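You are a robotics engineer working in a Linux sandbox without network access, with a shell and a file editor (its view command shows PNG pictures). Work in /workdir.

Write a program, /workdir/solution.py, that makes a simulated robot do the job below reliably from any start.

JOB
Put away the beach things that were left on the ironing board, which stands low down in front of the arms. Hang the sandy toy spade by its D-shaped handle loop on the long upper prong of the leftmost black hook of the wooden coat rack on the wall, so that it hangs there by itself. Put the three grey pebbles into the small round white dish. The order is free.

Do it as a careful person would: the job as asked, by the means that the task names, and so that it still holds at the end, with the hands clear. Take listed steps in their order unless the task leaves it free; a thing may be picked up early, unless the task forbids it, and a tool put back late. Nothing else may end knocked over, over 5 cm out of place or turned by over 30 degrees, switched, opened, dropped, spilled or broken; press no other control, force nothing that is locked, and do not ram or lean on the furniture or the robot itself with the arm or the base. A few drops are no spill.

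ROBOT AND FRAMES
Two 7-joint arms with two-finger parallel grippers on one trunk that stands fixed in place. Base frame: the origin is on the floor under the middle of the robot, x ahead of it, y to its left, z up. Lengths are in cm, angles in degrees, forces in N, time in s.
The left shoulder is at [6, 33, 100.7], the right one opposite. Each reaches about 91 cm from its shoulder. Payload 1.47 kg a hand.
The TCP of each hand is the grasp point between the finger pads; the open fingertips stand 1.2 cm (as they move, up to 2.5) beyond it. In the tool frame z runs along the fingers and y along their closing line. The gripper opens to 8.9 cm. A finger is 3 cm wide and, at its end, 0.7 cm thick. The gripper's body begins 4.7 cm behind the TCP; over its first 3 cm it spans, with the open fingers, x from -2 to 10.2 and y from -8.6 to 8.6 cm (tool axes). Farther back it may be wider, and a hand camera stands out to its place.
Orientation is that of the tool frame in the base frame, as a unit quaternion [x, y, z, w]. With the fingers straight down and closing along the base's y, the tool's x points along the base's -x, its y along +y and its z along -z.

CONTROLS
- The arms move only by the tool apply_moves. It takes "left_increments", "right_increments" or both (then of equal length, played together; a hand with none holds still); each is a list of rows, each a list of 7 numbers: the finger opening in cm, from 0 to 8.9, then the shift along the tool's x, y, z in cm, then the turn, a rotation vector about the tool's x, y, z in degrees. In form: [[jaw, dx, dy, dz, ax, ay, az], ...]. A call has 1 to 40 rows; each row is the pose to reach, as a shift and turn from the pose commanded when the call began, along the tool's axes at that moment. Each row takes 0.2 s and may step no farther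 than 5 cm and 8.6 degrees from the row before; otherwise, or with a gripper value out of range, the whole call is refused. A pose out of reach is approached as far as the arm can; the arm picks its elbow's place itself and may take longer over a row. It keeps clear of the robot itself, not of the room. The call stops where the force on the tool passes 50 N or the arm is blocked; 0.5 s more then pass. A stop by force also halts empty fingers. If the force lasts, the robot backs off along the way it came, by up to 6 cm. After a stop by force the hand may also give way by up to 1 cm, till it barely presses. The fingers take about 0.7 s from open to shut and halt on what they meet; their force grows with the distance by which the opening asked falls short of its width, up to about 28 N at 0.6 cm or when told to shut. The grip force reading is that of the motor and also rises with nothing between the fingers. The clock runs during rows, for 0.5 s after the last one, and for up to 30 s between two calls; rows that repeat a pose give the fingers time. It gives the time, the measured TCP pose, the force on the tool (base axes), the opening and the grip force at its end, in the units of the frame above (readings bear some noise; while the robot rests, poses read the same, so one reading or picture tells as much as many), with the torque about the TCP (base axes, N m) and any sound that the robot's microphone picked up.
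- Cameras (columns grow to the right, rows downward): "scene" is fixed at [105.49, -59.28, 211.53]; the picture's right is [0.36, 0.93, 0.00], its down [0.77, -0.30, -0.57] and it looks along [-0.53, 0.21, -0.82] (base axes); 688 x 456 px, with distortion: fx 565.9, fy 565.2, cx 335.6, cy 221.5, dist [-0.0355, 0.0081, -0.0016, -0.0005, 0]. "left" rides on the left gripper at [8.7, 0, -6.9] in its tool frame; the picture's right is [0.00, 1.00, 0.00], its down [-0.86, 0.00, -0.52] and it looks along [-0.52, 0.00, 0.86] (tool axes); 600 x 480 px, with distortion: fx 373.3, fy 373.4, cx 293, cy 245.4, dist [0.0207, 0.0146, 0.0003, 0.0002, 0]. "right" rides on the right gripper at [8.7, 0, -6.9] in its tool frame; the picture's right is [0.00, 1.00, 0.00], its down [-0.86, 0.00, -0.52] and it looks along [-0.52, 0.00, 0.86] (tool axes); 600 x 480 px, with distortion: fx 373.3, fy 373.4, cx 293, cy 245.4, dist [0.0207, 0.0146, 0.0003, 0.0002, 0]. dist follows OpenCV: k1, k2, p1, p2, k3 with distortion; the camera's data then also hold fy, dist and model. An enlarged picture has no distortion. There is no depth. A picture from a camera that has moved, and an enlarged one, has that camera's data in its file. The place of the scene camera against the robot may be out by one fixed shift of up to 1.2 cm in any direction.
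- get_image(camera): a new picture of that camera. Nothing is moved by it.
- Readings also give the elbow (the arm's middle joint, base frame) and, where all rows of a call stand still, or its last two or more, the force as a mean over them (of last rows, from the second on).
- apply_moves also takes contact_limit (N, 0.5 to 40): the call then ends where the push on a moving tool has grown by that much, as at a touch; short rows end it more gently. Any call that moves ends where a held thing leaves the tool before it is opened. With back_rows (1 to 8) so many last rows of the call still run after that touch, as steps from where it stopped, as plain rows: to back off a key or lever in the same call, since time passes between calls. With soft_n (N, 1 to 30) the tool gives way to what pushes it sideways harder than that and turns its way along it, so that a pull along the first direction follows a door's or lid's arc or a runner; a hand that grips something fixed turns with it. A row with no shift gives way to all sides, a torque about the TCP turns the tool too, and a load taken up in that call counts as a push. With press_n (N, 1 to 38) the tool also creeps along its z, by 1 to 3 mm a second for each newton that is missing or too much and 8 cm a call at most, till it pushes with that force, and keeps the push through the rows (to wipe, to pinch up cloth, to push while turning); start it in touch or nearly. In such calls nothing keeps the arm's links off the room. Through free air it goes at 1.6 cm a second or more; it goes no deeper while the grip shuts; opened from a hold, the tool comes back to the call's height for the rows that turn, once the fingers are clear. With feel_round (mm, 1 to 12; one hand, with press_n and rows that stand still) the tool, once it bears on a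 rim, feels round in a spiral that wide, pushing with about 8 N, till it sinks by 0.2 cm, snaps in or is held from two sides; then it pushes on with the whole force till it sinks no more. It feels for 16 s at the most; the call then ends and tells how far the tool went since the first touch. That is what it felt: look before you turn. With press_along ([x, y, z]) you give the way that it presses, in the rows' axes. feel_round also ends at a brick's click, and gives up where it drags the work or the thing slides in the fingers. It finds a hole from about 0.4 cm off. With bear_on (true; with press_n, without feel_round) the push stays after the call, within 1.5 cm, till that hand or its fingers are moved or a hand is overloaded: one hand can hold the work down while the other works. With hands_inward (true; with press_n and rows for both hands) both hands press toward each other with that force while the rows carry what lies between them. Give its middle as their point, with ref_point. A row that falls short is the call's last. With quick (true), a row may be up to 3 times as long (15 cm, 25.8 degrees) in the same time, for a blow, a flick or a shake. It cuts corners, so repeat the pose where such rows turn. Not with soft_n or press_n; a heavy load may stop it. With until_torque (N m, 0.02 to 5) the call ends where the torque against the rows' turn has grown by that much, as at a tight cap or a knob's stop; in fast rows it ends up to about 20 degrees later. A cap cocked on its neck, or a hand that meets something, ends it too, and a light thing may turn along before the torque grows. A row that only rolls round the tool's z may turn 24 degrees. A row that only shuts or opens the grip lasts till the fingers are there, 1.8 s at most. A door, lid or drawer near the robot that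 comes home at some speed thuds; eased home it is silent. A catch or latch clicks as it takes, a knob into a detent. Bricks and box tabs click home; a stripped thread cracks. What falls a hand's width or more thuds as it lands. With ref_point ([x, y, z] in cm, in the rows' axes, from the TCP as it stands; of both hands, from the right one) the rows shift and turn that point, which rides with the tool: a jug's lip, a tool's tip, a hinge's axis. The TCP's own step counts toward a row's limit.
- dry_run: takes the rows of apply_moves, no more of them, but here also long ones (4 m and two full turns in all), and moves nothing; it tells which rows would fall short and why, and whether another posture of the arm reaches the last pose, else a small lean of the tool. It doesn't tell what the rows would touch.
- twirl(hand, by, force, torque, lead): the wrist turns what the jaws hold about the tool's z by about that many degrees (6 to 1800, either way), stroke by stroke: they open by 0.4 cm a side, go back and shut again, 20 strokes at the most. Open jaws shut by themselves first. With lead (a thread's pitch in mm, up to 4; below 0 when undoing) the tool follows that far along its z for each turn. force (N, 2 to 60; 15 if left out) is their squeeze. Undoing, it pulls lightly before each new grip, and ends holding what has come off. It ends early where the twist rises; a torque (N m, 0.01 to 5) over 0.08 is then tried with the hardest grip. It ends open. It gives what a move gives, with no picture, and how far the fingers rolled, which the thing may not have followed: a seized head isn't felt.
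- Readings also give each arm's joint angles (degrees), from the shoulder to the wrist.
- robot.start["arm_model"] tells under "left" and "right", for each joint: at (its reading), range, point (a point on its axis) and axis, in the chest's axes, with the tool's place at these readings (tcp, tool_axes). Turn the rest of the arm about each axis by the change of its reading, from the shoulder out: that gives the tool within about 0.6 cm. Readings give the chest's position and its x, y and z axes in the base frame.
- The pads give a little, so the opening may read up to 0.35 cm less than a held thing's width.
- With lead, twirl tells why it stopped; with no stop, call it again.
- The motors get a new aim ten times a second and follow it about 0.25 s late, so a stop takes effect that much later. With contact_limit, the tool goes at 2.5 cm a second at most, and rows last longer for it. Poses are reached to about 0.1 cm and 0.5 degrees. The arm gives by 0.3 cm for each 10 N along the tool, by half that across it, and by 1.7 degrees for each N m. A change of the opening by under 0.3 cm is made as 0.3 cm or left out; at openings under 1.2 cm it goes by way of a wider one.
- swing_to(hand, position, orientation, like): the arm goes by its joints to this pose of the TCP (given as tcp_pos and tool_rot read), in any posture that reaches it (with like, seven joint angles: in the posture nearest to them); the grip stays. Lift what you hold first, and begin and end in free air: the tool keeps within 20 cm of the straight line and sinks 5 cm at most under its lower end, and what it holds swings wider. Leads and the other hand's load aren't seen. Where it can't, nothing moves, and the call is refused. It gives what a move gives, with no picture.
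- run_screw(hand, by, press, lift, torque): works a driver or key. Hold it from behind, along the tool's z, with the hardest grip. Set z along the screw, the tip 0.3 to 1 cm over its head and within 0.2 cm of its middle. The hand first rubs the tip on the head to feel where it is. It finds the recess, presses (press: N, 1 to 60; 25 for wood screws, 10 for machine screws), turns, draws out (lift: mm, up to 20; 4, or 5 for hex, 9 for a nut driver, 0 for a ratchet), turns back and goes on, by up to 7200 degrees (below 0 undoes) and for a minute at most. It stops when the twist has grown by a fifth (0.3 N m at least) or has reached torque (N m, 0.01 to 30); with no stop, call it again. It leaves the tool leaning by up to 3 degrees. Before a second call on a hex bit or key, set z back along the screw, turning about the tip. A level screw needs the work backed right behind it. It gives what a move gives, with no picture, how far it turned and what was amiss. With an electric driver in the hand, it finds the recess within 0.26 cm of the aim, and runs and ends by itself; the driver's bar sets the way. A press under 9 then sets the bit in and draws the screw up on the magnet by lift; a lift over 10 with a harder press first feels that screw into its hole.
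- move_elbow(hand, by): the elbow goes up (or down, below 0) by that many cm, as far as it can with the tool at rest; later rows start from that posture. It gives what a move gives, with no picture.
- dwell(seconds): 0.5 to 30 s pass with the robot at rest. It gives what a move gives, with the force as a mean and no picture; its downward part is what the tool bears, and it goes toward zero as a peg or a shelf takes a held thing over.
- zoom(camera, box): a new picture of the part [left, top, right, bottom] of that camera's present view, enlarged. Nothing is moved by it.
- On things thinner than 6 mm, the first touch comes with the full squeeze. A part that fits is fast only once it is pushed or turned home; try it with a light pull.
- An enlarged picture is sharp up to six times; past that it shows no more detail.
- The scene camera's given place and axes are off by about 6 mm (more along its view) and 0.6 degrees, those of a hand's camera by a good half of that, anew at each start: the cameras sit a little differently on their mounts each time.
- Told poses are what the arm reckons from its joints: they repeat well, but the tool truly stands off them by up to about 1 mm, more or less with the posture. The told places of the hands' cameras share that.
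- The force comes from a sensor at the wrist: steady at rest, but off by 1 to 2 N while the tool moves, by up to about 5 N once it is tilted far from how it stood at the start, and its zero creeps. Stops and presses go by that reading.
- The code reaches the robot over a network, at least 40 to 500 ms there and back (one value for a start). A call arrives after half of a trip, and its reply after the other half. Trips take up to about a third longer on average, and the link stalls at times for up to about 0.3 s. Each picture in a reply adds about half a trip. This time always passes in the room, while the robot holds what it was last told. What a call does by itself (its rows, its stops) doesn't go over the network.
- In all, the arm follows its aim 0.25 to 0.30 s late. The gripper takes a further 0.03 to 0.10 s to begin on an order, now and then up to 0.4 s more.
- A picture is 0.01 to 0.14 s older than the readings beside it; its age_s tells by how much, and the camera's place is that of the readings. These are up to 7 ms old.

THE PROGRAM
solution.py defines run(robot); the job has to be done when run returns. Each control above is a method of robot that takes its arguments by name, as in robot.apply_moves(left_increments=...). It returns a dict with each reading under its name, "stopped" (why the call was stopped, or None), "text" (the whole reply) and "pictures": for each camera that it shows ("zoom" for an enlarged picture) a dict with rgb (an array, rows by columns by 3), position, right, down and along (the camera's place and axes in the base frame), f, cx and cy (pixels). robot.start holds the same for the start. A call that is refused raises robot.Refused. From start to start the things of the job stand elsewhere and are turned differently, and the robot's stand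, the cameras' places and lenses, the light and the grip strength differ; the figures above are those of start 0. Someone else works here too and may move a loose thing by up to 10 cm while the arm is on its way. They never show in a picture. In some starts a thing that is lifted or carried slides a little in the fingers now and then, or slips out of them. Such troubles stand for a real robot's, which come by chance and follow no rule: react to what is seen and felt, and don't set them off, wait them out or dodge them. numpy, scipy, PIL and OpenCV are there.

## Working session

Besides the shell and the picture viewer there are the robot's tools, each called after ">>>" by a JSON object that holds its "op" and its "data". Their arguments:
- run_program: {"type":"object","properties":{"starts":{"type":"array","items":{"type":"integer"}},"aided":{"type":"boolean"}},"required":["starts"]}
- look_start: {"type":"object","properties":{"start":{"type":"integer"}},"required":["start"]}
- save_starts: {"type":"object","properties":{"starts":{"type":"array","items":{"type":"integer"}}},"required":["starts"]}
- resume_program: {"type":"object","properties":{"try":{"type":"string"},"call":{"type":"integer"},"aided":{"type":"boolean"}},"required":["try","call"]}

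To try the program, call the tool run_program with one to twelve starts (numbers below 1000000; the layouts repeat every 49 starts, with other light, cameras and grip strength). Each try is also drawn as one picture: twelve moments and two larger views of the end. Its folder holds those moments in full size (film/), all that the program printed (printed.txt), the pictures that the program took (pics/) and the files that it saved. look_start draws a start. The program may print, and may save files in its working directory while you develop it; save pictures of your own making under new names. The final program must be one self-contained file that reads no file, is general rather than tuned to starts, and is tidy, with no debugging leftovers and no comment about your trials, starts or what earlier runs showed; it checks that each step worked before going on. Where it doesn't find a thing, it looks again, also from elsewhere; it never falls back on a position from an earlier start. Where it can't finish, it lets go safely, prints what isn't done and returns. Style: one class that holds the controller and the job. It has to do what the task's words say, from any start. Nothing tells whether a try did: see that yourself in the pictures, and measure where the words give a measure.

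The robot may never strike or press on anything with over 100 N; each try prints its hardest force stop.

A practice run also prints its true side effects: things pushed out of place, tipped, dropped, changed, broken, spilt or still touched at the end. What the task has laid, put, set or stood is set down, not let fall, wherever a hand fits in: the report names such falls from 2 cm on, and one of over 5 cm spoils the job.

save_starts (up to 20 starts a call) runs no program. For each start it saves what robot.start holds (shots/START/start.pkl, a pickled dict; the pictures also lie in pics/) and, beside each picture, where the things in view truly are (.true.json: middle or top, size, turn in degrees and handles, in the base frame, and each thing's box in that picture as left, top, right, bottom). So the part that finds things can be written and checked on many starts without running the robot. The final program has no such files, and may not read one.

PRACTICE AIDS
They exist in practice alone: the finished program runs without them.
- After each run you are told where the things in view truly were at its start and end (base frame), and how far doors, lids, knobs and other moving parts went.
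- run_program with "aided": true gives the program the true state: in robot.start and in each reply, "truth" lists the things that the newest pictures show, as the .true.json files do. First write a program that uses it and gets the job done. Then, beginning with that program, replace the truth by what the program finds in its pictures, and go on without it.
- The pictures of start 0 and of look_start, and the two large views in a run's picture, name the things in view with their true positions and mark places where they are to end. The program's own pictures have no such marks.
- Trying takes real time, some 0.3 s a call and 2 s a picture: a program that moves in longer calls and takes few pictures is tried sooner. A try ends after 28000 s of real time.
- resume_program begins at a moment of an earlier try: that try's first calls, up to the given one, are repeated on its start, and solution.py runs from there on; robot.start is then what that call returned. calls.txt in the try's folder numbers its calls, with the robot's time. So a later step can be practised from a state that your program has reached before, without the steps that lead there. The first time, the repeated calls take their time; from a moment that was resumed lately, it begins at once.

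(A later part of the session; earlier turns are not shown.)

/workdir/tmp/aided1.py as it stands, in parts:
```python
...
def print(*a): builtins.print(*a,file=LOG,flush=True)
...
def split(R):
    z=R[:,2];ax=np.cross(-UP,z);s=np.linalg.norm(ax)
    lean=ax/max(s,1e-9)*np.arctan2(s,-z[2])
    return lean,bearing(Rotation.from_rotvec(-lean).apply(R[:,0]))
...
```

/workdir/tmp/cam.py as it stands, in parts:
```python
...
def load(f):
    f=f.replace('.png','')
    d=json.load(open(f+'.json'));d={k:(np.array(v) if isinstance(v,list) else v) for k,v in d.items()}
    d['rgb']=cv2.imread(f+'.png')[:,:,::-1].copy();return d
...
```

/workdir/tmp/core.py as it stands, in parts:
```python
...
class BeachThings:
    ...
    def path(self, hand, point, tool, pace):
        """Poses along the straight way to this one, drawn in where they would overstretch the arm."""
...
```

```bash
cd /workdir; sed -n 560,1112p solution.py
```

```text
            labels = cv2.kmeans(points, count, None, (cv2.TERM_CRITERIA_MAX_ITER, 20, 0), 3,
                                cv2.KMEANS_PP_CENTERS)[1].ravel()
            for label in range(count):
                hull = cv2.convexHull(points[labels == label])
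                middle, size, _ = cv2.minAreaRect(hull)
                if cv2.contourArea(hull) > 0.4 * PEBBLE_AREA and min(size) > 1.8 and max(size) < 6.2:
                    found.append(SimpleNamespace(point=np.r_[middle, self.top + PEBBLE_HEIGHT / 2],
                                                 outline=hull[:, 0], area=cv2.contourArea(hull)))
        return found

    def notice(self, *views):
        """Bring what is known of the things on the board up to date with these views."""
        def best(finder):
            return max(filter(None, map(finder, views)), key=lambda thing: thing.quality, default=None)

        if not self.hung:
            self.spade = best(self.find_spade) or self.spade
        self.dish = best(self.find_dish) or self.dish
        for view in views:
            self.pebbles = [pebble for pebble in self.pebbles if not self.bare(view, pebble.point, 1)]
            for pebble in self.find_pebbles(view):
                same = [known for known in self.pebbles if apart(known.point, pebble.point) < 2.5]
                if not same:
                    self.pebbles.append(pebble)
                elif pebble.area > 0.8 * min(same[0].area, PEBBLE_AREA):
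                    vars(same[0]).update(vars(pebble))

    def survey(self, enough):
        """Look the board over anew, from one place after another until enough() holds."""
        self.spade = self.dish = None
        near = self.corners[:, 0].min()
        middle = np.clip((self.corners[:, 1].min() + self.corners[:, 1].max()) / 2, -5, 5)
        views = []
        for ahead, aside, tilt in ((10, 20, 36), (24, 26, 30), (18, 12, 24)):
            for hand in HANDS:
                self.rise(hand, self.top + 10)
                if self.pose(hand)[0][2] < self.top + 25:
                    self.park(hand)
            for hand in HANDS:
                eye = np.array([near + ahead, middle, self.top + 48]) - aside * self.inward[hand]
                views.append(self.look_from(hand, eye, 0, tilt))
            self.pebbles = []
            self.notice(*views)
            if enough():
                return True
        return False

    def obstacles(self, but=None):
        """Upright cylinders (middle, radius, height) that enclose the things on the board."""
        found = [(pebble.point, 2.2, PEBBLE_HEIGHT) for pebble in self.pebbles if pebble is not but]
        if self.dish:
            found.append((self.dish.point, DISH_RIM + DISH_WALL, DISH_HEIGHT))
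        if self.spade and self.spade is not but:
            for along in np.arange(2, BLADE_END - 2, 2):
                radius = TUBE + 0.4 if LOOP_END < along < BLADE_START else BLADE_HALF + 0.3
                found.append((self.spade.point - along * level(self.spade.heading), radius, 2 * TUBE))
        return found

    @staticmethod
    def hand_points(opening):
        """Points on the outside of the fingers and the body's underside, in the tool frame."""
        half, tip = opening / 2, fingertip(opening)
        points = np.array([*product((-1.55, 0, 1.55), (half, half + 0.7), tip - np.arange(0, 4, 0.65)),
                           *product((-0.75, 0.75), [half + 1.3], tip - np.arange(0.8, 4, 0.6)),
                           *product((-1.55, 1.55), [half + 2.2], [tip - 4.3]),
                           *product((-2, 10.2), (0, 4.3, 8.6), [-4.7]), *product([-6], (0, 2), [-8])])
        return np.vstack([points, points * [1, -1, 1]])

    def clearance(self, point, tool, opening, but):
        """The gap that the hand, lowered to this pose, keeps from the other things."""
        points = point + self.hand_points(opening) @ tool.T
        gaps = [apart(points[points[:, 2] < self.top + height + 0.3], middle).min() - radius
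                for middle, radius, height in self.obstacles(but)]
        return min(gaps, default=np.inf)

    def grasp_height(self, tilt, width):
        """The TCP's height at which the fingers, shut to this width, just clear the board."""
        angle = np.radians(tilt)
        return self.top + (fingertip(width) - 0.35) * np.cos(angle) + 1.2 * np.sin(angle) + 0.55

    def grasp(self, hand, grip, least, most):
        """Lower the hand, shut it and lift; True if it then holds something of such a width."""
        self.move(hand, np.r_[grip.point[:2], self.pose(hand)[0][2]], grip.tool, jaw=grip.opening)
        self.move(hand, grip.point, grip.tool, pace=0.5, touch=4)
        if np.linalg.norm(self.pose(hand)[0] - grip.point) < 0.45:
            self.move(hand, jaw=0)
            if least < self.width(hand) < most:
                self.load = grip
                self.lift(hand)
                if self.holds(hand):
                    return True
        self.release(hand, grip.opening)
        return False

    def lift(self, hand):
        """Raise the load; from near the board's edge slantwise inward, if nothing stands there."""
        point, tool = self.pose(hand)
        side = max(self.sides, key=lambda side: side @ [*point[:2], 1])
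        inward = -np.clip(5.5 - self.inset(point), 0, 3) * np.r_[side[:2], 0]
        if inward.any() and self.clearance(point + inward, tool, self.load.opening, None) > 0.8:
            self.move(hand, point + inward + 0.8 * CARRY * UP, pace=1.5)
        self.rise(hand, self.load.point[2] + CARRY)

    def release(self, hand, opening):
        self.move(hand, jaw=opening)
        self.load = None
        self.rise(hand, max(self.pose(hand)[0][2], self.top + 9.5))

    # ---------------------------------------------------------------- the spade

    def hook_tips(self, view):
        """For each upright black shape on wood: the ray to its tip, and the angle that it spans."""
        ground = cv2.morphologyEx(view.light, cv2.MORPH_CLOSE, np.ones((1, 61), np.uint8))
        dark = (ground - view.light > 0.5) & view.clear
        dark = cv2.morphologyEx(dark.astype(np.uint8), cv2.MORPH_CLOSE, self.disc(2))
        tips = []
        for pixels in self.blobs(dark):
            low, high = pixels.min(axis=0), pixels.max(axis=0)
            tall = high[1] - low[1]
            if tall > max(25, 0.7 * (high[0] - low[0])) and low[1] > 2:
                knob = pixels[pixels[:, 1] <= low[1] + tall * 2 * PRONG_KNOB / HOOK_HEIGHT]
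                tips.append((self.rays(view, knob.mean(axis=0)), tall / view.focal[1]))
        return tips

    def locate_hooks(self, first, second):
        """The knobs on the upper prongs of the hooks that show in both views."""
        knobs = []
        for (ray1, span1), (ray2, span2) in product(self.hook_tips(first), self.hook_tips(second)):
            far1, far2 = np.linalg.lstsq(np.c_[ray1, -ray2], second.eye - first.eye, rcond=None)[0]
            one, other = first.eye + far1 * ray1, second.eye + far2 * ray2
            sizes = np.array([span1 * far1 * ray1 @ first.axes[2], span2 * far2 * ray2 @ second.axes[2]])
            if np.linalg.norm(one - other) < 0.6 and np.all(abs(sizes / HOOK_HEIGHT - 1) < 0.25):
                knobs.append((one + other) / 2)
        return np.array(knobs).reshape(-1, 3)

    def view_hooks(self, hand, eye, heading, aside, toe_in):
        views = [self.look_from(hand, eye + side * (aside * level(heading + 90.0) - 2.5 * UP),
                                heading - side * toe_in, 110) for side in (-1, 1)]
        return self.locate_hooks(*views), views[-1]

    def find_hook(self):
        """Find the row of hooks on the wall, and the knob of the leftmost one from close by."""
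        ways = (("right", -90), ("right", -45), ("left", 90), ("left", 45), ("right", 0))
        for height, (hand, heading) in product((59, 45), ways):
            self.make_room(hand)
            eye = self.shoulder[hand] + [26, 0, height] + 13 * self.inward[hand]
            for _ in range(3):
                knobs, view = self.view_hooks(hand, eye, heading, 8, 0)
                row = max((knobs[abs(knobs[:, 2] - knob[2]) < 0.8] for knob in knobs), key=len, default=[])
                if len(row) < 2:
                    break
                row = row[np.argsort(-row @ level(heading + 90.0))]
                spacing = (row[0] - row[-1]) / (len(row) - 1)
                # It is the leftmost only if the place of a further one showed in the pictures.
                if np.isnan(self.sample(view, view.light, row[:1] + 1.15 * spacing)).any():
                    eye = eye + 8 * unit(spacing)
                    continue
                facing = bearing(spacing) - 90
                knobs, _ = self.view_hooks(hand, row[0] - 27 * level(facing) - 2 * UP, facing, 7, 12)
                for knob in knobs[np.linalg.norm(knobs - row[0], axis=1) < 3]:
                    self.hook = SimpleNamespace(hand=hand, knob=knob, facing=facing)
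                    self.back_off(hand, 6)
                    return
                eye = eye - 3 * UP
            self.park(hand)
        raise RuntimeError("the coat rack's leftmost hook wasn't found")

    def back_off(self, hand, distance):
        """Take the empty hand away from the wall, and down as far as its reach then asks."""
        point, tool = self.pose(hand)
        point = point - distance * level(self.hook.facing)
        while self.span(hand, point, tool) > EASY_SPAN + 2 and point[2] > self.hook.knob[2] - 25:
            point = point - UP
        self.move(hand, point)

    def plan_spade_grip(self, hand):
        """A grip on the shaft from which the hand's camera sees the whole loop."""
        heading = self.spade.heading
        for tilt, along, opening in product((30, 20, 38), (10, 10.8, 9.3), (4.8, 3.2)):
            tool, shaft = attitude(heading, tilt), self.spade.point - along * level(heading)
            point = np.r_[shaft[:2], self.grasp_height(tilt, 2 * TUBE)]
            if (abs(wrap(heading - bearing(point - self.shoulder[hand]))) < 165
                    and self.reaches(hand, point + 10 * UP, tool)
                    and self.clearance(point, tool, opening, self.spade) > 0.4):
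                inside = tool.T @ (shaft - 0.3 * level(heading) - point)
                return SimpleNamespace(point=point, tool=tool, opening=opening, inside=inside,
                                       fit=np.array([along + 0.3, 0, tilt]))
        raise RuntimeError("the spade's shaft can't be gripped where it lies")

    def pick_spade(self, hand):
        self.make_room(hand)
        for _ in range(3):
            grip, expected = self.plan_spade_grip(hand), self.spade
            self.go(hand, grip.point + 10 * UP, grip.tool, grip.opening)
            self.notice(self.look(hand))
            if self.spade is expected:
                return False
            turned = abs(wrap(self.spade.heading - expected.heading))
            if apart(self.spade.point, expected.point) < 2 and turned < 10:
                return self.grasp(hand, self.plan_spade_grip(hand), 1.0, 2.3)
        return False

    def held_spade(self, fits):
        """Bar and axes of the spade in the tool frame, for rows of (length, yaw, pitch) in the grip."""
        frames = self.spade_frames(fits[..., 1], fits[..., 2])
        return self.load.inside - fits[..., :1] * frames[..., 0], frames

    def check_grip(self, hand):
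        """Measure anew how the spade sits in the fingers; gives the view, or None if it doesn't show."""
        view, outline = self.look(hand), self.handle_outline()

        def score(fits, fineness):
            bars, frames = self.held_spade(fits)
            return self.edge_score(view, outline, view.tcp + bars @ view.tool.T, view.tool @ frames,
                                   max(0.2 * fineness, 0.05))

        fit, quality = climb(score, self.load.fit, [0.3, 1.2, 3], count=9, rounds=4)
        if not self.holds(hand) or quality < 0.36:
            return None
        self.load.fit = fit
        return view

    def bring_bar(self, hand, offset, lean, **how):
        """Take the loop's bar to this offset from the knob, the spade leaning so far toward the wall."""
        tool = attitude(self.hook.facing, 90 - lean + self.load.fit[2])
        bar, _ = self.held_spade(self.load.fit)
        return self.move(hand, self.hook.knob + offset - tool @ bar, tool, **how)

    def prong_in_front(self, view, bar, frame):
        """Whether a black prong passes in front of the loop's bar."""
        light = self.sample(view, view.light, bar + np.linspace(-2.6, 2.6, 53)[:, None] * frame[:, 1])
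        return bool(np.percentile(light, 70) - np.sort(light[6:-6])[3] > 0.6)

    def thread_loop(self, hand):
        """Pass the loop over the prong and lower it on; if that fails, back away and give False."""
        out, slope = -level(self.hook.facing), np.radians(PRONG_SLOPE)
        along = np.cos(slope) * out + np.sin(slope) * UP
        above = np.cos(slope) * UP - np.sin(slope) * out
        front, mouth = 12 * out, 1.9 * above + 3 * along
        if not (self.bring_bar(hand, front, 30) and self.check_grip(hand)):
            return False
        if self.bring_bar(hand, mouth, 30, pace=0.5, touch=5) and self.check_grip(hand):
            self.bring_bar(hand, mouth, 30, pace=0.5, touch=5)
            self.bring_bar(hand, 1.9 * above - 2 * along, 30, pace=0.3, touch=3)
            view = self.check_grip(hand)
            bar, frame = self.held_spade(self.load.fit)
            if view and self.prong_in_front(view, view.tcp + view.tool @ bar, view.tool @ frame):
                self.bring_bar(hand, 1.7 * above - 2.4 * along, 22, pace=0.3, touch=3)
                self.bring_bar(hand, 0.7 * above - 2.4 * along, 22, pace=0.1, touch=2)
                return self.holds(hand)
            self.bring_bar(hand, mouth, 30, pace=0.5)
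        self.bring_bar(hand, front, 30, pace=1.5)
        return False

    def spade_hangs(self, view):
        """Whether the view shows the spade's loop on the prong."""
        outline, out = self.handle_outline(), -level(self.hook.facing)
        basis = np.array([out, np.cross(UP, out), UP])

        def placed(poses):
            frames = self.spade_frames(self.hook.facing, 90 - poses[..., 3])
            return self.hook.knob + poses[..., :3] @ basis, frames

        def score(poses, fineness):
            return self.edge_score(view, outline, *placed(poses), max(0.4 * fineness, 0.09))

        pose, quality = climb(score, [-2.9, 0, -1.9, 18], [0.5, 0.4, 0.4, 6], count=7, rounds=4)
        return quality > 0.45 and self.prong_in_front(view, *placed(pose))

    def leave_spade(self, hand):
        """Let go of the hung spade, draw back and see that it stays."""
        self.move(hand, jaw=2.4)
        self.move(hand, jaw=7.0)
        self.load = None
        self.move(hand, self.pose(hand)[0] - 15 * level(self.hook.facing) + 3 * UP, pace=1.5)
        self.hung = self.spade_hangs(self.look(hand))
        self.back_off(hand, 10)
        self.hung = self.hung or self.spade_hangs(self.look(hand))

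    def hang_spade(self):
        for attempt in range(5):
            if not self.hook:
                self.find_hook()
            if (attempt or not self.spade) and not self.survey(lambda: self.spade):
                raise RuntimeError("the spade wasn't found on the board")
            hand = self.hook.hand
            if not self.pick_spade(hand):
                continue
            if self.thread_loop(hand):
                self.leave_spade(hand)
            elif self.holds(hand):
                self.put_back(hand)
                self.hook = None
            self.park(hand)
            if self.hung:
                self.spade = None
                return
        raise RuntimeError("the spade couldn't be hung")

    def put_back(self, hand):
        """Set what the hand holds down again where it was taken from."""
        grip = self.load
        self.move(hand, grip.point + CARRY * UP, grip.tool)
        self.move(hand, grip.point - 0.5 * UP, grip.tool, pace=0.2, touch=3)
        self.release(hand, grip.opening)

    # ---------------------------------------------------------------- the pebbles

    def least_tilt(self, hand, point, heading, most):
        """The least tilt with which the hand works at this place and a little above it."""
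        for tilt in range(0, most + 1, 3):
            if self.reaches(hand, np.r_[point[:2], self.top + 9], attitude(heading, tilt)):
                return tilt
        return None

    def dish_tilt(self, hand):
        """The least tilt with which the hand reaches into the dish, or None."""
        heading = bearing(self.dish.point - self.shoulder[hand])
        return self.least_tilt(hand, self.dish.point + level(heading), heading, 39)

    def missed(self, pebble):
        """The headings of the grips that have failed at this pebble's place."""
        return [heading for place, heading in self.misses if apart(place, pebble.point) < 2]

    def loose_pebbles(self):
        """The pebbles on the board, without marks that no grip could lift."""
        return [pebble for pebble in self.pebbles if len(self.missed(pebble)) < 4]

    def plan_pebble_grip(self, pebble, hands=HANDS):
        """The best grip: across the narrow side, upright, clear, by a hand that serves the dish."""
        plans, missed = [], self.missed(pebble)
        for hand in hands:
            outward, at_dish = bearing(pebble.point - self.shoulder[hand]), self.dish_tilt(hand)
            for heading in outward + np.arange(-100, 101, 5):
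                least = self.least_tilt(hand, pebble.point, heading, 51)
                if least is None:
                    continue
                tilt = max(least, min(at_dish or 0, 30) - 12)
                tool, ahead, aside = attitude(heading, tilt), level(heading), level(heading + 90)
                across, along = pebble.outline @ aside[:2], pebble.outline @ ahead[:2]
                middle = (aside * (across.max() + across.min()) + ahead * (along.max() + along.min())) / 2
                width = np.ptp(across)
                if not self.reaches(hand, middle + (self.top + 8) * UP, tool):
                    continue
                # As far as the tilted pads allow, the pebble juts out toward its wall of the dish.
                leads = (-0.65, -0.05) if DISH_SIDES[self.heap] == 180 else (0.4, 0.15)
                lead = np.interp(tilt, (0, 20, 30, 45), (*leads, 0.2, 0.45))
                point = middle - lead * ahead + self.grasp_height(tilt, width) * UP
                gap, opening = max((min(self.clearance(point, tool, opening, pebble), 0.6), opening)
                                   for opening in (width + 2.5, width + 1.4))
                detour = 4 if at_dish is None or tilt > at_dish + 25 else (at_dish / 22) ** 2
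                cost = (4 * width + (tilt / 22) ** 2 + ((heading - outward) / 150) ** 2 + detour
                        + 15 * (0.6 - gap) + sum(3 + 2 * (abs(wrap(heading - old)) < 15) for old in missed))
                inside = tool.T @ (middle + pebble.point[2] * UP - point)
                girth = 1.1 * np.c_[pebble.outline - middle[:2], np.zeros(len(across))]
                body = inside + np.vstack([girth, girth / 3 - PEBBLE_HEIGHT / 2 * UP]) @ tool
                plans.append(SimpleNamespace(cost=cost, hand=hand, heading=heading, tilt=tilt, point=point,
                                             tool=tool, opening=opening, inside=inside, body=body))
        return min(plans, key=lambda plan: plan.cost, default=None)

    def pick_pebble(self, pebble, grip):
        """Take a close look at the pebble, follow it if it has moved, and lift it."""
        hand = grip.hand
        self.make_room(hand)
        self.go(hand, grip.point + 6.5 * UP, grip.tool, grip.opening)
        self.notice(self.look(hand))
        if not any(known is pebble for known in self.pebbles):
            return False
        grip = self.plan_pebble_grip(pebble, [hand])
        self.pebbles = [known for known in self.pebbles if known is not pebble]
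        return grip is not None and self.grasp(hand, grip, 1.5, 5.2)

    def lowest(self, hand, tool):
        """The height over the TCP of the lowest point of the fingers and the pebble in them."""
        return (np.vstack([self.hand_points(self.width(hand)), self.load.body]) @ tool[2]).min()

    def held_pebble(self, hand):
        """The held pebble's middle, and how far its underside is above the board."""
        tcp, tool = self.pose(hand)
        return tcp + tool @ self.load.inside, tcp[2] + self.lowest(hand, tool) - self.top

    def carry(self, hand, point, tool, height=CARRY, **how):
        """Take the held pebble over this place, its underside so high above the board."""
        over = np.r_[(point - tool @ self.load.inside)[:2], self.top + height - self.lowest(hand, tool)]
        return self.move(hand, over, tool, **how) and self.holds(hand)

    def set_aside(self, hand):
        """Set the held pebble on a bare place that both hands reach well."""
        between = np.mean([self.shoulder[side] for side in HANDS], axis=0) + [42, 0, 0]
        for _ in range(3):
            spot = self.free_spot(hand, between)
            heading = bearing(spot - self.shoulder[hand])
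            tool = attitude(heading, self.load.tilt)
            if not self.carry(hand, spot - 4 * level(heading), tool):
                break
            view = self.look(hand)
            self.notice(view)
            if self.bare(view, spot + level(heading), 3):
                self.carry(hand, spot, tool)
                self.carry(hand, spot, tool, -0.6, pace=0.2, touch=2.5)
                return self.release(hand, self.load.opening)
        if self.holds(hand):
            self.put_back(hand)

    def lean_out(self, hand, tool, places):
        """The tool leant outward as far as it must be to work at these places, or None."""
        axis = -level(bearing(places[0] - self.shoulder[hand]) + 90)
        leans = Rotation.from_rotvec(np.arange(0, 40, 3)[:, None] * axis, degrees=True)
        for leant in leans.as_matrix() @ tool:
            if all(self.reaches(hand, place + 9 * UP, leant) for place in places):
                return leant
        return None

    def dish_offset(self, hand, tool, way):
        """The offset farthest this way at which pebble and fingers go down past the rim, and its cost."""
        fingers = (self.hand_points(self.width(hand)) - self.load.inside) @ tool.T
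        low = fingers[:, 2] + TOUCH_HEIGHTS[self.heap] < DISH_HEIGHT + 0.4
        points = np.vstack([fingers[low], (self.load.body - self.load.inside) @ tool.T])
        steps = np.array(list(product(np.arange(-0.3, 1.85, 0.1), np.arange(-0.6, 0.65, 0.15))))
        offsets = steps @ [way, np.cross(UP, way)]
        excess = apart(points, -offsets[:, None]).max(axis=1) - (DISH_RIM - DISH_WALL - 0.25)
        costs = 4 * np.maximum(0, excess) - steps[:, 0]
        return offsets[np.argmin(costs)], costs.min()

    def plan_placing(self, hand, side):
        """How the held pebble is best set at this side of the dish; None if this grip won't do."""
        if self.dish_tilt(hand) is None or not 1.5 < self.width(hand) < 3.9:
            return None
        dish = self.dish.point
        way = level(bearing(dish - sum(self.shoulder.values()) / 2) + side)
        plans = []
        for turn, tilt in product(range(-120, 121, 10), range(-10, 41, 10)):
            heading = bearing(dish - self.shoulder[hand]) + turn
            lookout = dish - 4.5 * level(heading)
            tool = self.lean_out(hand, attitude(heading, tilt), (dish + 1.5 * way, lookout))
            if tool is None:
                continue
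            offset, cost = self.dish_offset(hand, tool, way)
            dip = np.degrees(np.arcsin(tool @ self.load.tool[2] @ way))
            cost += ((dip - DIPS[self.heap]) / 30) ** 2 + 0.3 * (1 - abs(level(heading) @ way))
            cost += 2 * (1 + tool[2, 2]) + 0.3 * (turn / 120) ** 2 + 0.5 * max(0, 2.5 - self.inset(lookout))
            plans.append(SimpleNamespace(cost=cost, tool=tool, lookout=lookout, offset=offset))
        return min(plans, key=lambda plan: plan.cost, default=None)

    def sight_dish(self, hand, side):
        """Carry the pebble up to the dish and measure where that stands; gives the plan_placing.

        If the dish doesn't show there, it is looked for from higher up.
        """
        for _ in range(4):
            plan, expected = self.plan_placing(hand, side), self.dish
            if plan is None or not self.carry(hand, plan.lookout, plan.tool):
                return None
            self.notice(self.look(hand))
            if self.dish is expected:
                outward = bearing(expected.point - self.shoulder[hand])
                self.carry(hand, expected.point - 5 * level(outward), attitude(outward, 33), CARRY + 9)
                self.notice(self.look(hand))
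                if self.dish is expected or not self.holds(hand):
                    return None
            elif apart(self.dish.point, expected.point) < 1:
                return plan
        return None

    def set_in_dish(self, hand, leeway):
        """Lower the held pebble into the dish till it touches, and let go; True if that was done.

        Where it touches too high, even with the leeway, the next side is tried, then the lower one.
        """
        felt = dict.fromkeys(DISH_SIDES[self.heap:self.heap + 2], -np.inf)
        for slack in (0.55, 0.8, 1.1):
            side = min(felt, key=felt.get)
            plan = self.sight_dish(hand, side)
            if plan is None:
                return False
            place = self.dish.point + plan.offset
            if self.carry(hand, place, plan.tool, pace=1.5):
                self.carry(hand, place, plan.tool, -0.1, pace=0.15, touch=2.5)
            middle, underside = self.held_pebble(hand)
            felt[side] = middle[2] - self.top if underside > DISH_FLOOR / 2 else np.inf
            if felt[side] < TOUCH_HEIGHTS[self.heap] + slack + leeway and self.holds(hand):
                self.release(hand, self.width(hand) + 0.6)
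                return True
            if not self.carry(hand, place, plan.tool, pace=1.0):
                break
        return False

    def gather_pebbles(self):
        self.misses = []
        for turn in range(6 * PEBBLES):
            # Before the board counts as cleared, it is seen from all places.
            self.survey(lambda: self.dish and len(self.loose_pebbles()) >= max(1, PEBBLES - self.put_away))
            if not self.dish:
                raise RuntimeError("the dish wasn't found")
            pebbles = self.loose_pebbles()
            self.heap = max(0, PEBBLES - len(pebbles))
            self.fallen = max(0, min(self.fallen, self.heap - self.put_away))
            if not pebbles:
                if self.put_away + self.fallen >= PEBBLES:
                    return
                break
            choices = [(pebble, grip) for pebble in pebbles if (grip := self.plan_pebble_grip(pebble))]
            if not choices or all(self.dish_tilt(hand) is None for hand in HANDS):
                raise RuntimeError("the dish or a pebble is out of reach")
            pebble, grip = min(choices, key=lambda choice: choice[1].cost)
            if not self.pick_pebble(pebble, grip):
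                self.misses.append((pebble.point, grip.heading))
                continue
            if self.set_in_dish(grip.hand, np.interp(turn, (6, 11), (0, 0.9))):
                self.put_away += 1
            elif self.holds(grip.hand):
                self.set_aside(grip.hand)
            elif apart(self.pose(grip.hand)[0], self.dish.point) < 2 * DISH_RIM:
                self.fallen += 1
        known = min(self.put_away + self.fallen, self.heap)
        raise RuntimeError(f"only {known} of the {PEBBLES} are known to be in the dish")

    # ---------------------------------------------------------------- the job

    def prepare(self):
        for hand in HANDS:
            self.swing_home(hand)
        views = self.find_board()
        self.feel_board("right")
        self.outline_board(views)

    def attempt(self, step):
        """Run a step; if it fails, set down what is held and give the reason."""
        try:
            step()
            return None
        except (RuntimeError, self.robot.Refused) as trouble:
            for hand in filter(self.holds, HANDS):
                with suppress(self.robot.Refused):
                    self.put_back(hand)
            return str(trouble)

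    def run(self):
        troubles = {"Nothing is done": self.attempt(self.prepare)}
        if not any(troubles.values()):
            steps = {"The spade isn't hung": self.hang_spade,
                     "Not all pebbles are put away": self.gather_pebbles}
            troubles = {name: self.attempt(step) for name, step in steps.items()}
            # One kind of thing may have been in the way of the other.
            troubles = {name: self.attempt(steps[name]) for name in steps if troubles[name]}
        for hand in HANDS:
            self.attempt(lambda: self.park(hand))
        lines = [f"{name}: {trouble}." for name, trouble in troubles.items() if trouble]
        print("\n".join(lines) or "The spade hangs on the leftmost hook and the pebbles are in the dish.")


def run(robot):
    BeachThings(robot).run()
```

```bash
cd /workdir; for d in runs/022*; do echo "$d calls=$(wc -l < $d/calls.txt) pics=$(ls $d/pics/*.png 2>/dev/null | wc -l) :: $(cat $d/printed.txt)"; done; ls runs/022_start175474/pics | head -40; cat $(ls runs/022_start175474/pics/*.json | sed -n 12p); echo; sed -n 60,260p solution.py
```

```text
runs/022_start175474 calls=127 pics=37 :: The spade hangs on the leftmost hook and the pebbles are in the dish.
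runs/022_start204029 calls=136 pics=39 :: The spade hangs on the leftmost hook and the pebbles are in the dish.
runs/022_start264571 calls=137 pics=39 :: The spade hangs on the leftmost hook and the pebbles are in the dish.
runs/022_start588931 calls=139 pics=39 :: The spade hangs on the leftmost hook and the pebbles are in the dish.
runs/022_start597219 calls=136 pics=39 :: The spade hangs on the leftmost hook and the pebbles are in the dish.
runs/022_start716434 calls=137 pics=39 :: The spade hangs on the leftmost hook and the pebbles are in the dish.
runs/022_start730753 calls=163 pics=44 :: The spade hangs on the leftmost hook and the pebbles are in the dish.
runs/022_start772562 calls=153 pics=42 :: The spade hangs on the leftmost hook and the pebbles are in the dish.
runs/022_start818580 calls=123 pics=36 :: The spade hangs on the leftmost hook and the pebbles are in the dish.
runs/022_start881020 calls=125 pics=36 :: The spade hangs on the leftmost hook and the pebbles are in the dish.
runs/022_start897488 calls=146 pics=42 :: The spade hangs on the leftmost hook and the pebbles are in the dish.
runs/022_start930329 calls=133 pics=38 :: The spade hangs on the leftmost hook and the pebbles are in the dish.
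000_left.json
000_left.png
000_right.json
000_right.png
000_scene.json
000_scene.png
005_left.json
005_left.png
007_left.json
007_left.png
010_right.json
010_right.png
012_right.json
012_right.png
016_right.json
016_right.png
025_right.json
025_right.png
027_right.json
027_right.png
030_right.json
030_right.png
032_right.json
032_right.png
036_right.json
036_right.png
044_right.json
044_right.png
047_right.json
047_right.png
051_right.json
051_right.png
058_right.json
058_right.png
065_left.json
065_left.png
068_right.json
068_right.png
072_left.json
072_left.png
{"position": [42.05, -40.01, 160.28], "right": [-0.9795, 0.2014, -0.0004], "down": [0.0392, 0.1885, -0.9812], "along": [-0.1975, -0.9612, -0.1926], "f": 373.3, "cx": 293.0, "cy": 245.4, "fy": 373.4, "dist": [0.0207, 0.0146, 0.0003, 0.0002, 0], "model": "radial", "age_s": 0.054}


def attitude(heading, tilt):
    return Rotation.from_euler("ZY", [heading, -tilt], degrees=True).as_matrix() * [1, -1, -1]


def fingertip(opening):
    """How far the fingertips stand beyond the TCP."""
    return np.sqrt(5.5 ** 2 - (opening / 2 - 0.9) ** 2) - 3.0


def stroke(start, end, radius, count):
    """Outline rows (point, direction, radius) for both edges of a straight tube."""
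    start, end = np.array(start, float), np.array(end, float)
    points, way = np.linspace(start, end, count), np.tile(unit(end - start), (count, 1))
    return np.vstack([np.c_[points, side * way, np.full(count, radius)] for side in (1, -1)])


def mirrored(outline):
    return np.vstack([outline, outline * [1, -1, 1, 1, -1, 1, 1]])


def climb(score, start, steps, count=5, rounds=5):
    """Maximise score(candidates, fineness) on ever finer grids; gives the best and its score."""
    best = np.array(start, float)
    grid = np.array(list(product(np.arange(count) - count // 2, repeat=len(best))))
    for fineness in 0.5 ** np.arange(rounds):
        candidates = best + grid * steps * fineness
        scores = score(candidates, fineness)
        best = candidates[np.argmax(scores)]
    return best, scores.max()


class BeachThings:
    """The controller and the job. A step that can't be done raises RuntimeError."""

    def __init__(self, robot):
        self.robot = robot
        self.state = dict(robot.start)
        chest = np.array(self.state["chest position"])
        self.shoulder = {hand: chest + self.state["arm_model"][hand]["point"][0] for hand in HANDS}
        self.inward = {"left": level(-90.0), "right": level(90.0)}
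        self.jaw = dict.fromkeys(HANDS, OPEN)
        self.mount = dict.fromkeys(HANDS, CAMERA)
        self.top = self.corners = self.sides = None  # the board
        self.spade = self.dish = self.hook = None
        self.pebbles = []  # those on the board
        self.load = None  # what a hand holds
        self.hung = False
        self.put_away = 0  # pebbles that were set into the dish
        self.fallen = 0  # pebbles that slipped out over the dish and haven't shown on the board since
        self.misses = []  # place and heading of each grip that didn't lift a pebble
        self.heap = 0  # pebbles that the dish may hold, as they aren't on the board

    # ---------------------------------------------------------------- moving

    def call(self, control, **arguments):
        reply = getattr(self.robot, control)(**arguments)
        self.state.update(reply)
        return reply

    def pose(self, hand):
        tool = Rotation.from_quat(self.state[hand + "_tool_rot"]).as_matrix()
        return np.array(self.state[hand + "_tcp_pos"]), tool

    def width(self, hand):
        return self.state[hand + "_width"]

    def holds(self, hand):
        return self.jaw[hand] == 0 and self.width(hand) > 1.0

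    def span(self, hand, point, tool):
        """How far the arm is stretched with the tool at this pose."""
        x, y, z = (point - self.shoulder[hand]) @ tool
        return np.hypot(z - WRIST_BACK, np.hypot(x, y) - WRIST_ASIDE)

    def reaches(self, hand, point, tool):
        return self.span(hand, point, tool) <= FULL_SPAN

    def draw_in(self, hand, point, tool, span):
        """The point moved toward the shoulder, where need be, so that the arm has this span at most."""
        excess = max(0, self.span(hand, point, tool) - span)
        return point + excess * unit(self.shoulder[hand] + WRIST_BACK * tool[:, 2] - point)

    def lean_and_roll(self, hand, point, tool):
        """The tool's lean from straight down, and its heading within the wrist's range."""
        axis = np.cross(tool[:, 2], UP)
        sine = np.linalg.norm(axis)
        lean = axis / max(sine, 1e-9) * np.arctan2(sine, -tool[2, 2])
        outward = bearing(point - WRIST_BACK * tool[:, 2] - self.shoulder[hand])
        heading = bearing(Rotation.from_rotvec(-lean).apply(tool[:, 0]))
        return lean, outward + wrap(heading - outward)

    def path(self, hand, point, tool, pace):
        """Poses along the straight way to this one, drawn in where they would overstretch the arm."""
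        start, start_tool = self.pose(hand)
        lean0, roll0 = self.lean_and_roll(hand, start, start_tool)
        lean1, roll1 = self.lean_and_roll(hand, point, tool)
        spans = self.span(hand, start, start_tool), self.span(hand, point, tool)
        turn = np.hypot(np.degrees(np.linalg.norm(lean1 - lean0)), roll1 - roll0)
        count = int(np.ceil(max(1, np.linalg.norm(point - start) / pace, turn / 6)))
        poses = []
        for part in np.arange(1, count + 1) / count:
            turned = (Rotation.from_rotvec(lean0 + (lean1 - lean0) * part).as_matrix()
                      @ attitude(roll0 + (roll1 - roll0) * part, 0))
            span = max(EASY_SPAN, np.interp(part, (0, 1), spans))
            to = self.draw_in(hand, start + (point - start) * part, turned, span)
            to[2] = max(to[2], min(start[2], point[2]))
            poses.append((to, turned))
        return poses

    def move(self, hand, point=None, tool=None, jaw=None, pace=3.0, touch=None):
        """Take the TCP to a pose, pace cm a row, until a touch of so many N; True if it got there."""
        here, axes = self.pose(hand)
        path = self.path(hand, here if point is None else point, axes if tool is None else tool, pace)
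        self.jaw[hand] = self.jaw[hand] if jaw is None else jaw
        for first in range(0, len(path), 24):
            here, axes = self.pose(hand)
            stretch = path[first:first + 24]
            rows = [[self.jaw[hand], *(axes.T @ (to - here)),
                     *Rotation.from_matrix(axes.T @ turned).as_rotvec(degrees=True)]
                    for to, turned in stretch]
            guard = {"contact_limit": touch} if touch else {}
            reply = self.call("apply_moves", **{hand + "_increments": np.array(rows).tolist()}, **guard)
            if reply["stopped"] or np.linalg.norm(self.pose(hand)[0] - stretch[-1][0]) > 1.0:
                return False
        return True

    def rise(self, hand, height):
        """Lift the TCP straight up to this height, or as far as the arm reaches."""
        point, tool = self.pose(hand)
        lift = height - point[2]
        while lift > 0 and not self.reaches(hand, point + lift * UP, tool):
            lift -= 0.5
        if lift > 0.7:
            self.move(hand, point + lift * UP, pace=1.5)

    def home(self, hand):
        return self.shoulder[hand] + [28, 0, 23] + 3 * self.inward[hand]

    def swing_home(self, hand):
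        """Go home by the joints, into the elbow-up posture from which all other moves start."""
        self.call("swing_to", hand=hand, position=self.home(hand).tolist(), like=ELBOW_UP,
                  orientation=Rotation.from_matrix(attitude(0, 0)).as_quat().tolist())

    def park(self, hand):
        if np.linalg.norm(self.pose(hand)[0] - self.home(hand)) > 1:
            if self.top is not None:
                self.rise(hand, self.top + 10)
            there = self.move(hand, self.home(hand), attitude(0, 0), jaw=OPEN)
            if not there or abs(self.state[hand + "_joint angles"][2]) > 15:
                self.swing_home(hand)

    def go(self, hand, point, tool, jaw):
        """Take the empty hand through free air to a pose, if need be by way of its home."""
        if not self.move(hand, point, tool, jaw):
            self.park(hand)
            if not self.move(hand, point, tool, jaw):
                raise RuntimeError(f"the {hand} hand didn't get where it had to")

    def make_room(self, hand):
        self.park("left" if hand == "right" else "right")

    def look_from(self, hand, eye, heading, tilt):
        """A view from this place of the camera, or from the nearest that the arm reaches."""
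        tool = attitude(heading, tilt)
        self.go(hand, self.draw_in(hand, eye - tool @ CAMERA, tool, FULL_SPAN - 0.5), tool, OPEN)
        return self.look(hand)

    # ---------------------------------------------------------------- pictures

    def look(self, hand):
        """A picture from the hand's camera, with its geometry and the channels worked on."""
        picture = self.call("get_image", camera=hand)["pictures"][hand]
        tcp, tool = self.pose(hand)
        view = SimpleNamespace(
            hand=hand, tcp=tcp, tool=tool, eye=tcp + tool @ self.mount[hand],
            axes=np.array([picture["right"], picture["down"], picture["along"]]),
            focal=np.array([picture["f"], picture["fy"]]),
            centre=np.array([picture["cx"], picture["cy"]]), dist=np.array(picture["dist"]))
        logs = np.log(cv2.GaussianBlur(picture["rgb"].astype(np.float32), (0, 0), 0.9) + 4)
        view.light = logs.mean(axis=2)
        view.colour = np.dstack([view.light, 3 * (logs[..., 0] - logs[..., 2])])
        # Red against green tells the things from the blue cover; the blue term evens out shadows.
        view.warmth = cv2.GaussianBlur(logs @ np.float32([1, -1.25, 0.25]), (0, 0), 1.2)
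        view.clear = ~self.shape(view, [tcp + part @ tool.T for part in self.hand_parts(hand)], 9)
        return view

    def hand_parts(self, hand):
        """Corners of the boxes, in the tool frame, that hide the room from the hand's camera."""
        half, tip = self.width(hand) / 2, fingertip(self.width(hand))
        boxes = [((-1.6, 1.6), (half, half + 0.8), (tip, tip - 4.5)),
                 ((-0.8, 0.8), (half, half + 1.4), (tip - 0.8, tip - 4.5)),
                 ((-1.6, 2.0), (half - 0.3, half + 2.2), (tip - 3.6, -4.7))]
        parts = [np.array(list(product(*box))) * [1, side, 1] for box in boxes for side in (1, -1)]
        parts.append(np.array(list(product((-2, 2), (-8.6, 8.6), (-4.0, -4.7)))))
        if self.holds(hand):
            parts.append(self.load.inside + list(product((-2.2, 2.2), (-half, half), (-0.9, 0.9))))
        return parts

    @staticmethod
```

```bash
cd /workdir; cat > tmp/sheets.py <<'E'
import glob, json, os, cv2, numpy as np
runs = sorted(glob.glob('runs/022_*'))
W,H,C = 210,168,9
for k in range(0,12,3):
    blocks=[]
    for d in runs[k:k+3]:
        fs = sorted(f for f in glob.glob(d+'/pics/*.png') if not os.path.basename(f).startswith('000'))
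        # start after the hook search (last upward-looking picture before the first low one)
        data=[json.load(open(f[:-4]+'.json')) for f in fs]
        first=next(i for i in range(6,len(fs)) if data[i]['position'][2]<125 and data[i-1]['position'][2]>145)
        tiles=[]
        for f,j in zip(fs[first:],data[first:]):
            im=cv2.resize(cv2.imread(f),(W,H),interpolation=cv2.INTER_AREA)
            t=os.path.basename(f)[:5]+' z%.0f'%j['position'][2]
            cv2.putText(im,t,(3,14),0,0.5,(0,0,0),3); cv2.putText(im,t,(3,14),0,0.5,(0,255,255),1)
            tiles.append(im)
        while len(tiles)%C: tiles.append(np.zeros((H,W,3),np.uint8))
        head=np.full((20,W*C,3),255,np.uint8); cv2.putText(head,d,(3,15),0,0.55,(0,0,0),1)
        blocks.append(np.vstack([head]+[np.hstack(tiles[i:i+C]) for i in range(0,len(tiles),C)]))
        print(d,' '.join('%s:%.0f'%(os.path.basename(f)[:5],j['position'][2]) for f,j in zip(fs[first:],data[first:])))
    cv2.imwrite('tmp/sheet%d.png'%(k//3),np.vstack(blocks))
E
python3 tmp/sheets.py
```

```text
runs/022_start175474 036_r:111 044_r:166 047_r:170 051_r:166 058_r:166 065_l:136 068_r:136 072_l:106 079_l:105 089_l:136 091_r:136 095_r:106 102_r:106 111_l:136 113_r:136 116_r:106 123_r:104 129_r:106 135_r:106 143_l:136 146_r:136 148_l:136 150_r:136 152_l:136 154_r:136
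runs/022_start204029 037_r:111 045_r:166 049_r:170 053_r:166 061_r:167 066_l:136 069_r:136 073_l:107 080_l:107 091_l:136 093_r:136 097_r:107 104_r:106 114_l:136 116_r:136 120_r:107 129_l:136 131_r:136 135_r:107 141_r:104 147_r:106 155_l:136 157_r:136 160_l:136 162_r:136 164_l:135 166_r:136
runs/022_start264571 036_r:111 044_r:166 048_r:170 052_r:166 059_r:166 065_l:136 067_r:136 071_l:104 081_l:136 084_r:136 087_l:104 094_l:103 104_l:136 106_r:136 110_r:107 117_r:106 125_l:136 127_r:136 131_r:107 139_r:104 144_r:107 153_l:136 156_r:136 158_l:136 160_r:136 162_l:136 164_r:136
runs/022_start588931 036_r:111 044_r:166 048_r:170 052_r:167 059_r:167 066_l:136 069_r:136 072_l:104 081_l:103 091_l:136 093_r:136 097_r:105 104_r:105 113_l:136 115_r:136 118_r:105 129_l:136 131_r:136 135_r:105 141_r:104 147_r:101 157_l:136 159_r:136 161_l:136 163_r:136 165_l:136 167_r:136
runs/022_start597219 035_r:111 044_r:166 048_r:170 052_r:166 059_r:166 065_l:136 067_r:136 071_r:104 079_r:103 089_l:136 091_r:136 095_r:104 104_l:136 106_r:136 110_r:104 117_r:104 127_l:136 129_r:136 132_r:105 139_r:101 147_r:101 155_l:136 157_r:136 159_l:136 161_r:136 163_l:136 166_r:136
runs/022_start716434 036_r:111 044_r:166 048_r:170 052_r:166 060_r:166 066_l:136 069_r:136 072_l:105 083_l:136 085_r:136 089_l:105 096_l:105 106_l:136 108_r:136 112_r:106 119_r:105 127_l:136 129_r:136 133_r:107 140_r:105 145_r:106 154_l:136 157_r:136 159_l:136 161_r:136 163_l:136 165_r:136
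runs/022_start730753 036_r:111 044_r:166 048_r:170 052_r:166 059_r:166 065_l:136 068_r:136 072_l:106 079_l:106 089_l:136 091_r:136 095_l:108 102_l:107 111_l:136 113_r:136 117_r:108 124_r:106 133_l:136 135_r:136 139_l:106 152_l:136 154_r:136 157_l:108 164_l:107 169_l:105 175_l:107 184_l:136 186_r:136 188_l:135 191_r:136 193_l:135 195_r:136
runs/022_start772562 035_r:111 043_r:166 046_r:170 050_r:166 058_r:166 063_l:136 066_r:136 070_r:107 077_r:106 087_l:136 089_r:136 093_r:107 101_r:106 110_l:136 112_r:136 116_l:108 129_l:136 131_r:136 134_l:108 142_l:106 151_l:136 154_r:136 157_r:107 164_r:104 173_l:136 175_r:136 177_l:136 179_r:136 181_l:136 184_r:136
runs/022_start818580 036_r:111 044_r:166 048_r:170 052_r:166 059_r:166 065_l:136 067_r:136 071_r:105 079_r:104 089_l:136 091_r:136 095_r:105 103_r:104 111_l:136 114_r:136 117_r:106 124_r:102 130_r:105 138_l:136 140_r:136 142_l:136 144_r:136 146_l:136 149_r:136
runs/022_start881020 038_r:111 046_r:166 050_r:170 054_r:166 062_r:166 068_l:136 071_r:136 075_l:104 083_l:103 094_l:136 096_r:136 100_r:106 107_r:105 116_l:136 118_r:136 121_r:106 128_r:104 134_r:101 144_l:136 146_r:136 148_l:136 150_r:136 153_l:136 155_r:136
runs/022_start897488 038_r:112 046_r:166 050_r:171 054_r:165 062_r:167 067_l:136 070_r:136 074_l:104 079_l:136 081_r:136 085_l:104 092_l:104 102_l:136 104_r:136 108_r:107 115_r:106 124_l:136 126_r:136 130_r:108 141_l:136 143_r:136 147_l:108 154_l:107 159_l:104 167_l:136 170_r:136 172_l:136 174_r:136 176_l:134 178_r:136
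runs/022_start930329 036_r:111 044_r:166 048_r:170 052_r:166 059_r:166 065_l:136 067_r:136 071_r:104 078_r:103 089_l:136 091_r:136 095_r:105 103_r:104 113_l:136 115_r:136 118_r:107 128_l:136 130_r:136 134_r:107 142_r:103 150_l:136 152_r:136 154_l:136 156_r:136 158_l:136 161_r:136
```

```bash
cd /workdir; cat > tmp/events.py <<'E'
import glob, json, os, cv2, numpy as np
ev=[('204029','120'),('264571','071'),('588931','118'),('597219','095'),('716434','072'),('730753','139'),('772562','116'),('897488','074'),('897488','130'),('930329','118')]
W,H=375,300
rows=[]
for s,n in ev:
    d='runs/022_start'+s
    fs=sorted(f for f in glob.glob(d+'/pics/*.png') if not os.path.basename(f).startswith('000'))
    i=next(k for k,f in enumerate(fs) if os.path.basename(f).startswith(n))
    tiles=[]
    for f in fs[i-2:i+3]:
        im=cv2.resize(cv2.imread(f),(W,H),interpolation=cv2.INTER_AREA)
        t=s+' '+os.path.basename(f)[:5]
        cv2.putText(im,t,(3,16),0,0.55,(0,0,0),3); cv2.putText(im,t,(3,16),0,0.55,(0,255,255),1)
        tiles.append(im)
    rows.append(np.hstack(tiles))
    # calls between this picture and the next
    L=[l.split() for l in open(d+'/calls.txt')]
    g=[k for k,l in enumerate(L) if l[-1]=='get_image']
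    a,b=g[i],g[i+1]
    print(s,n,'moves:',b-a-1,'durations',[round(float(L[k][1])-float(L[k-1][1]),1) for k in range(a+1,b)])
cv2.imwrite('tmp/ev0.png',np.vstack(rows[:5])); cv2.imwrite('tmp/ev1.png',np.vstack(rows[5:]))
E
python3 tmp/events.py
```

```text
204029 120 moves: 7 durations [1.6, 3.3, 1.6, 1.2, 1.7, 3.9, 3.4]
264571 071 moves: 7 durations [2.1, 3.4, 1.3, 1.2, 1.7, 3.6, 2.4]
588931 118 moves: 8 durations [2.0, 3.2, 1.9, 1.4, 1.0, 1.1, 4.2, 3.3]
597219 095 moves: 7 durations [1.6, 3.6, 1.4, 1.4, 1.8, 3.6, 2.2]
716434 072 moves: 7 durations [1.6, 3.6, 1.2, 1.2, 1.6, 4.4, 2.4]
730753 139 moves: 10 durations [1.1, 3.3, 1.8, 1.5, 5.1, 1.2, 1.0, 4.3, 3.7, 3.5]
772562 116 moves: 10 durations [3.9, 3.5, 1.8, 1.5, 1.0, 1.5, 1.1, 4.6, 1.6, 2.5]
897488 074 moves: 3 durations [1.3, 4.0, 3.5]
897488 130 moves: 9 durations [1.5, 3.3, 2.7, 1.4, 1.0, 2.3, 1.2, 4.9, 3.5]
930329 118 moves: 7 durations [1.0, 4.0, 1.2, 1.2, 1.6, 4.4, 2.3]
```

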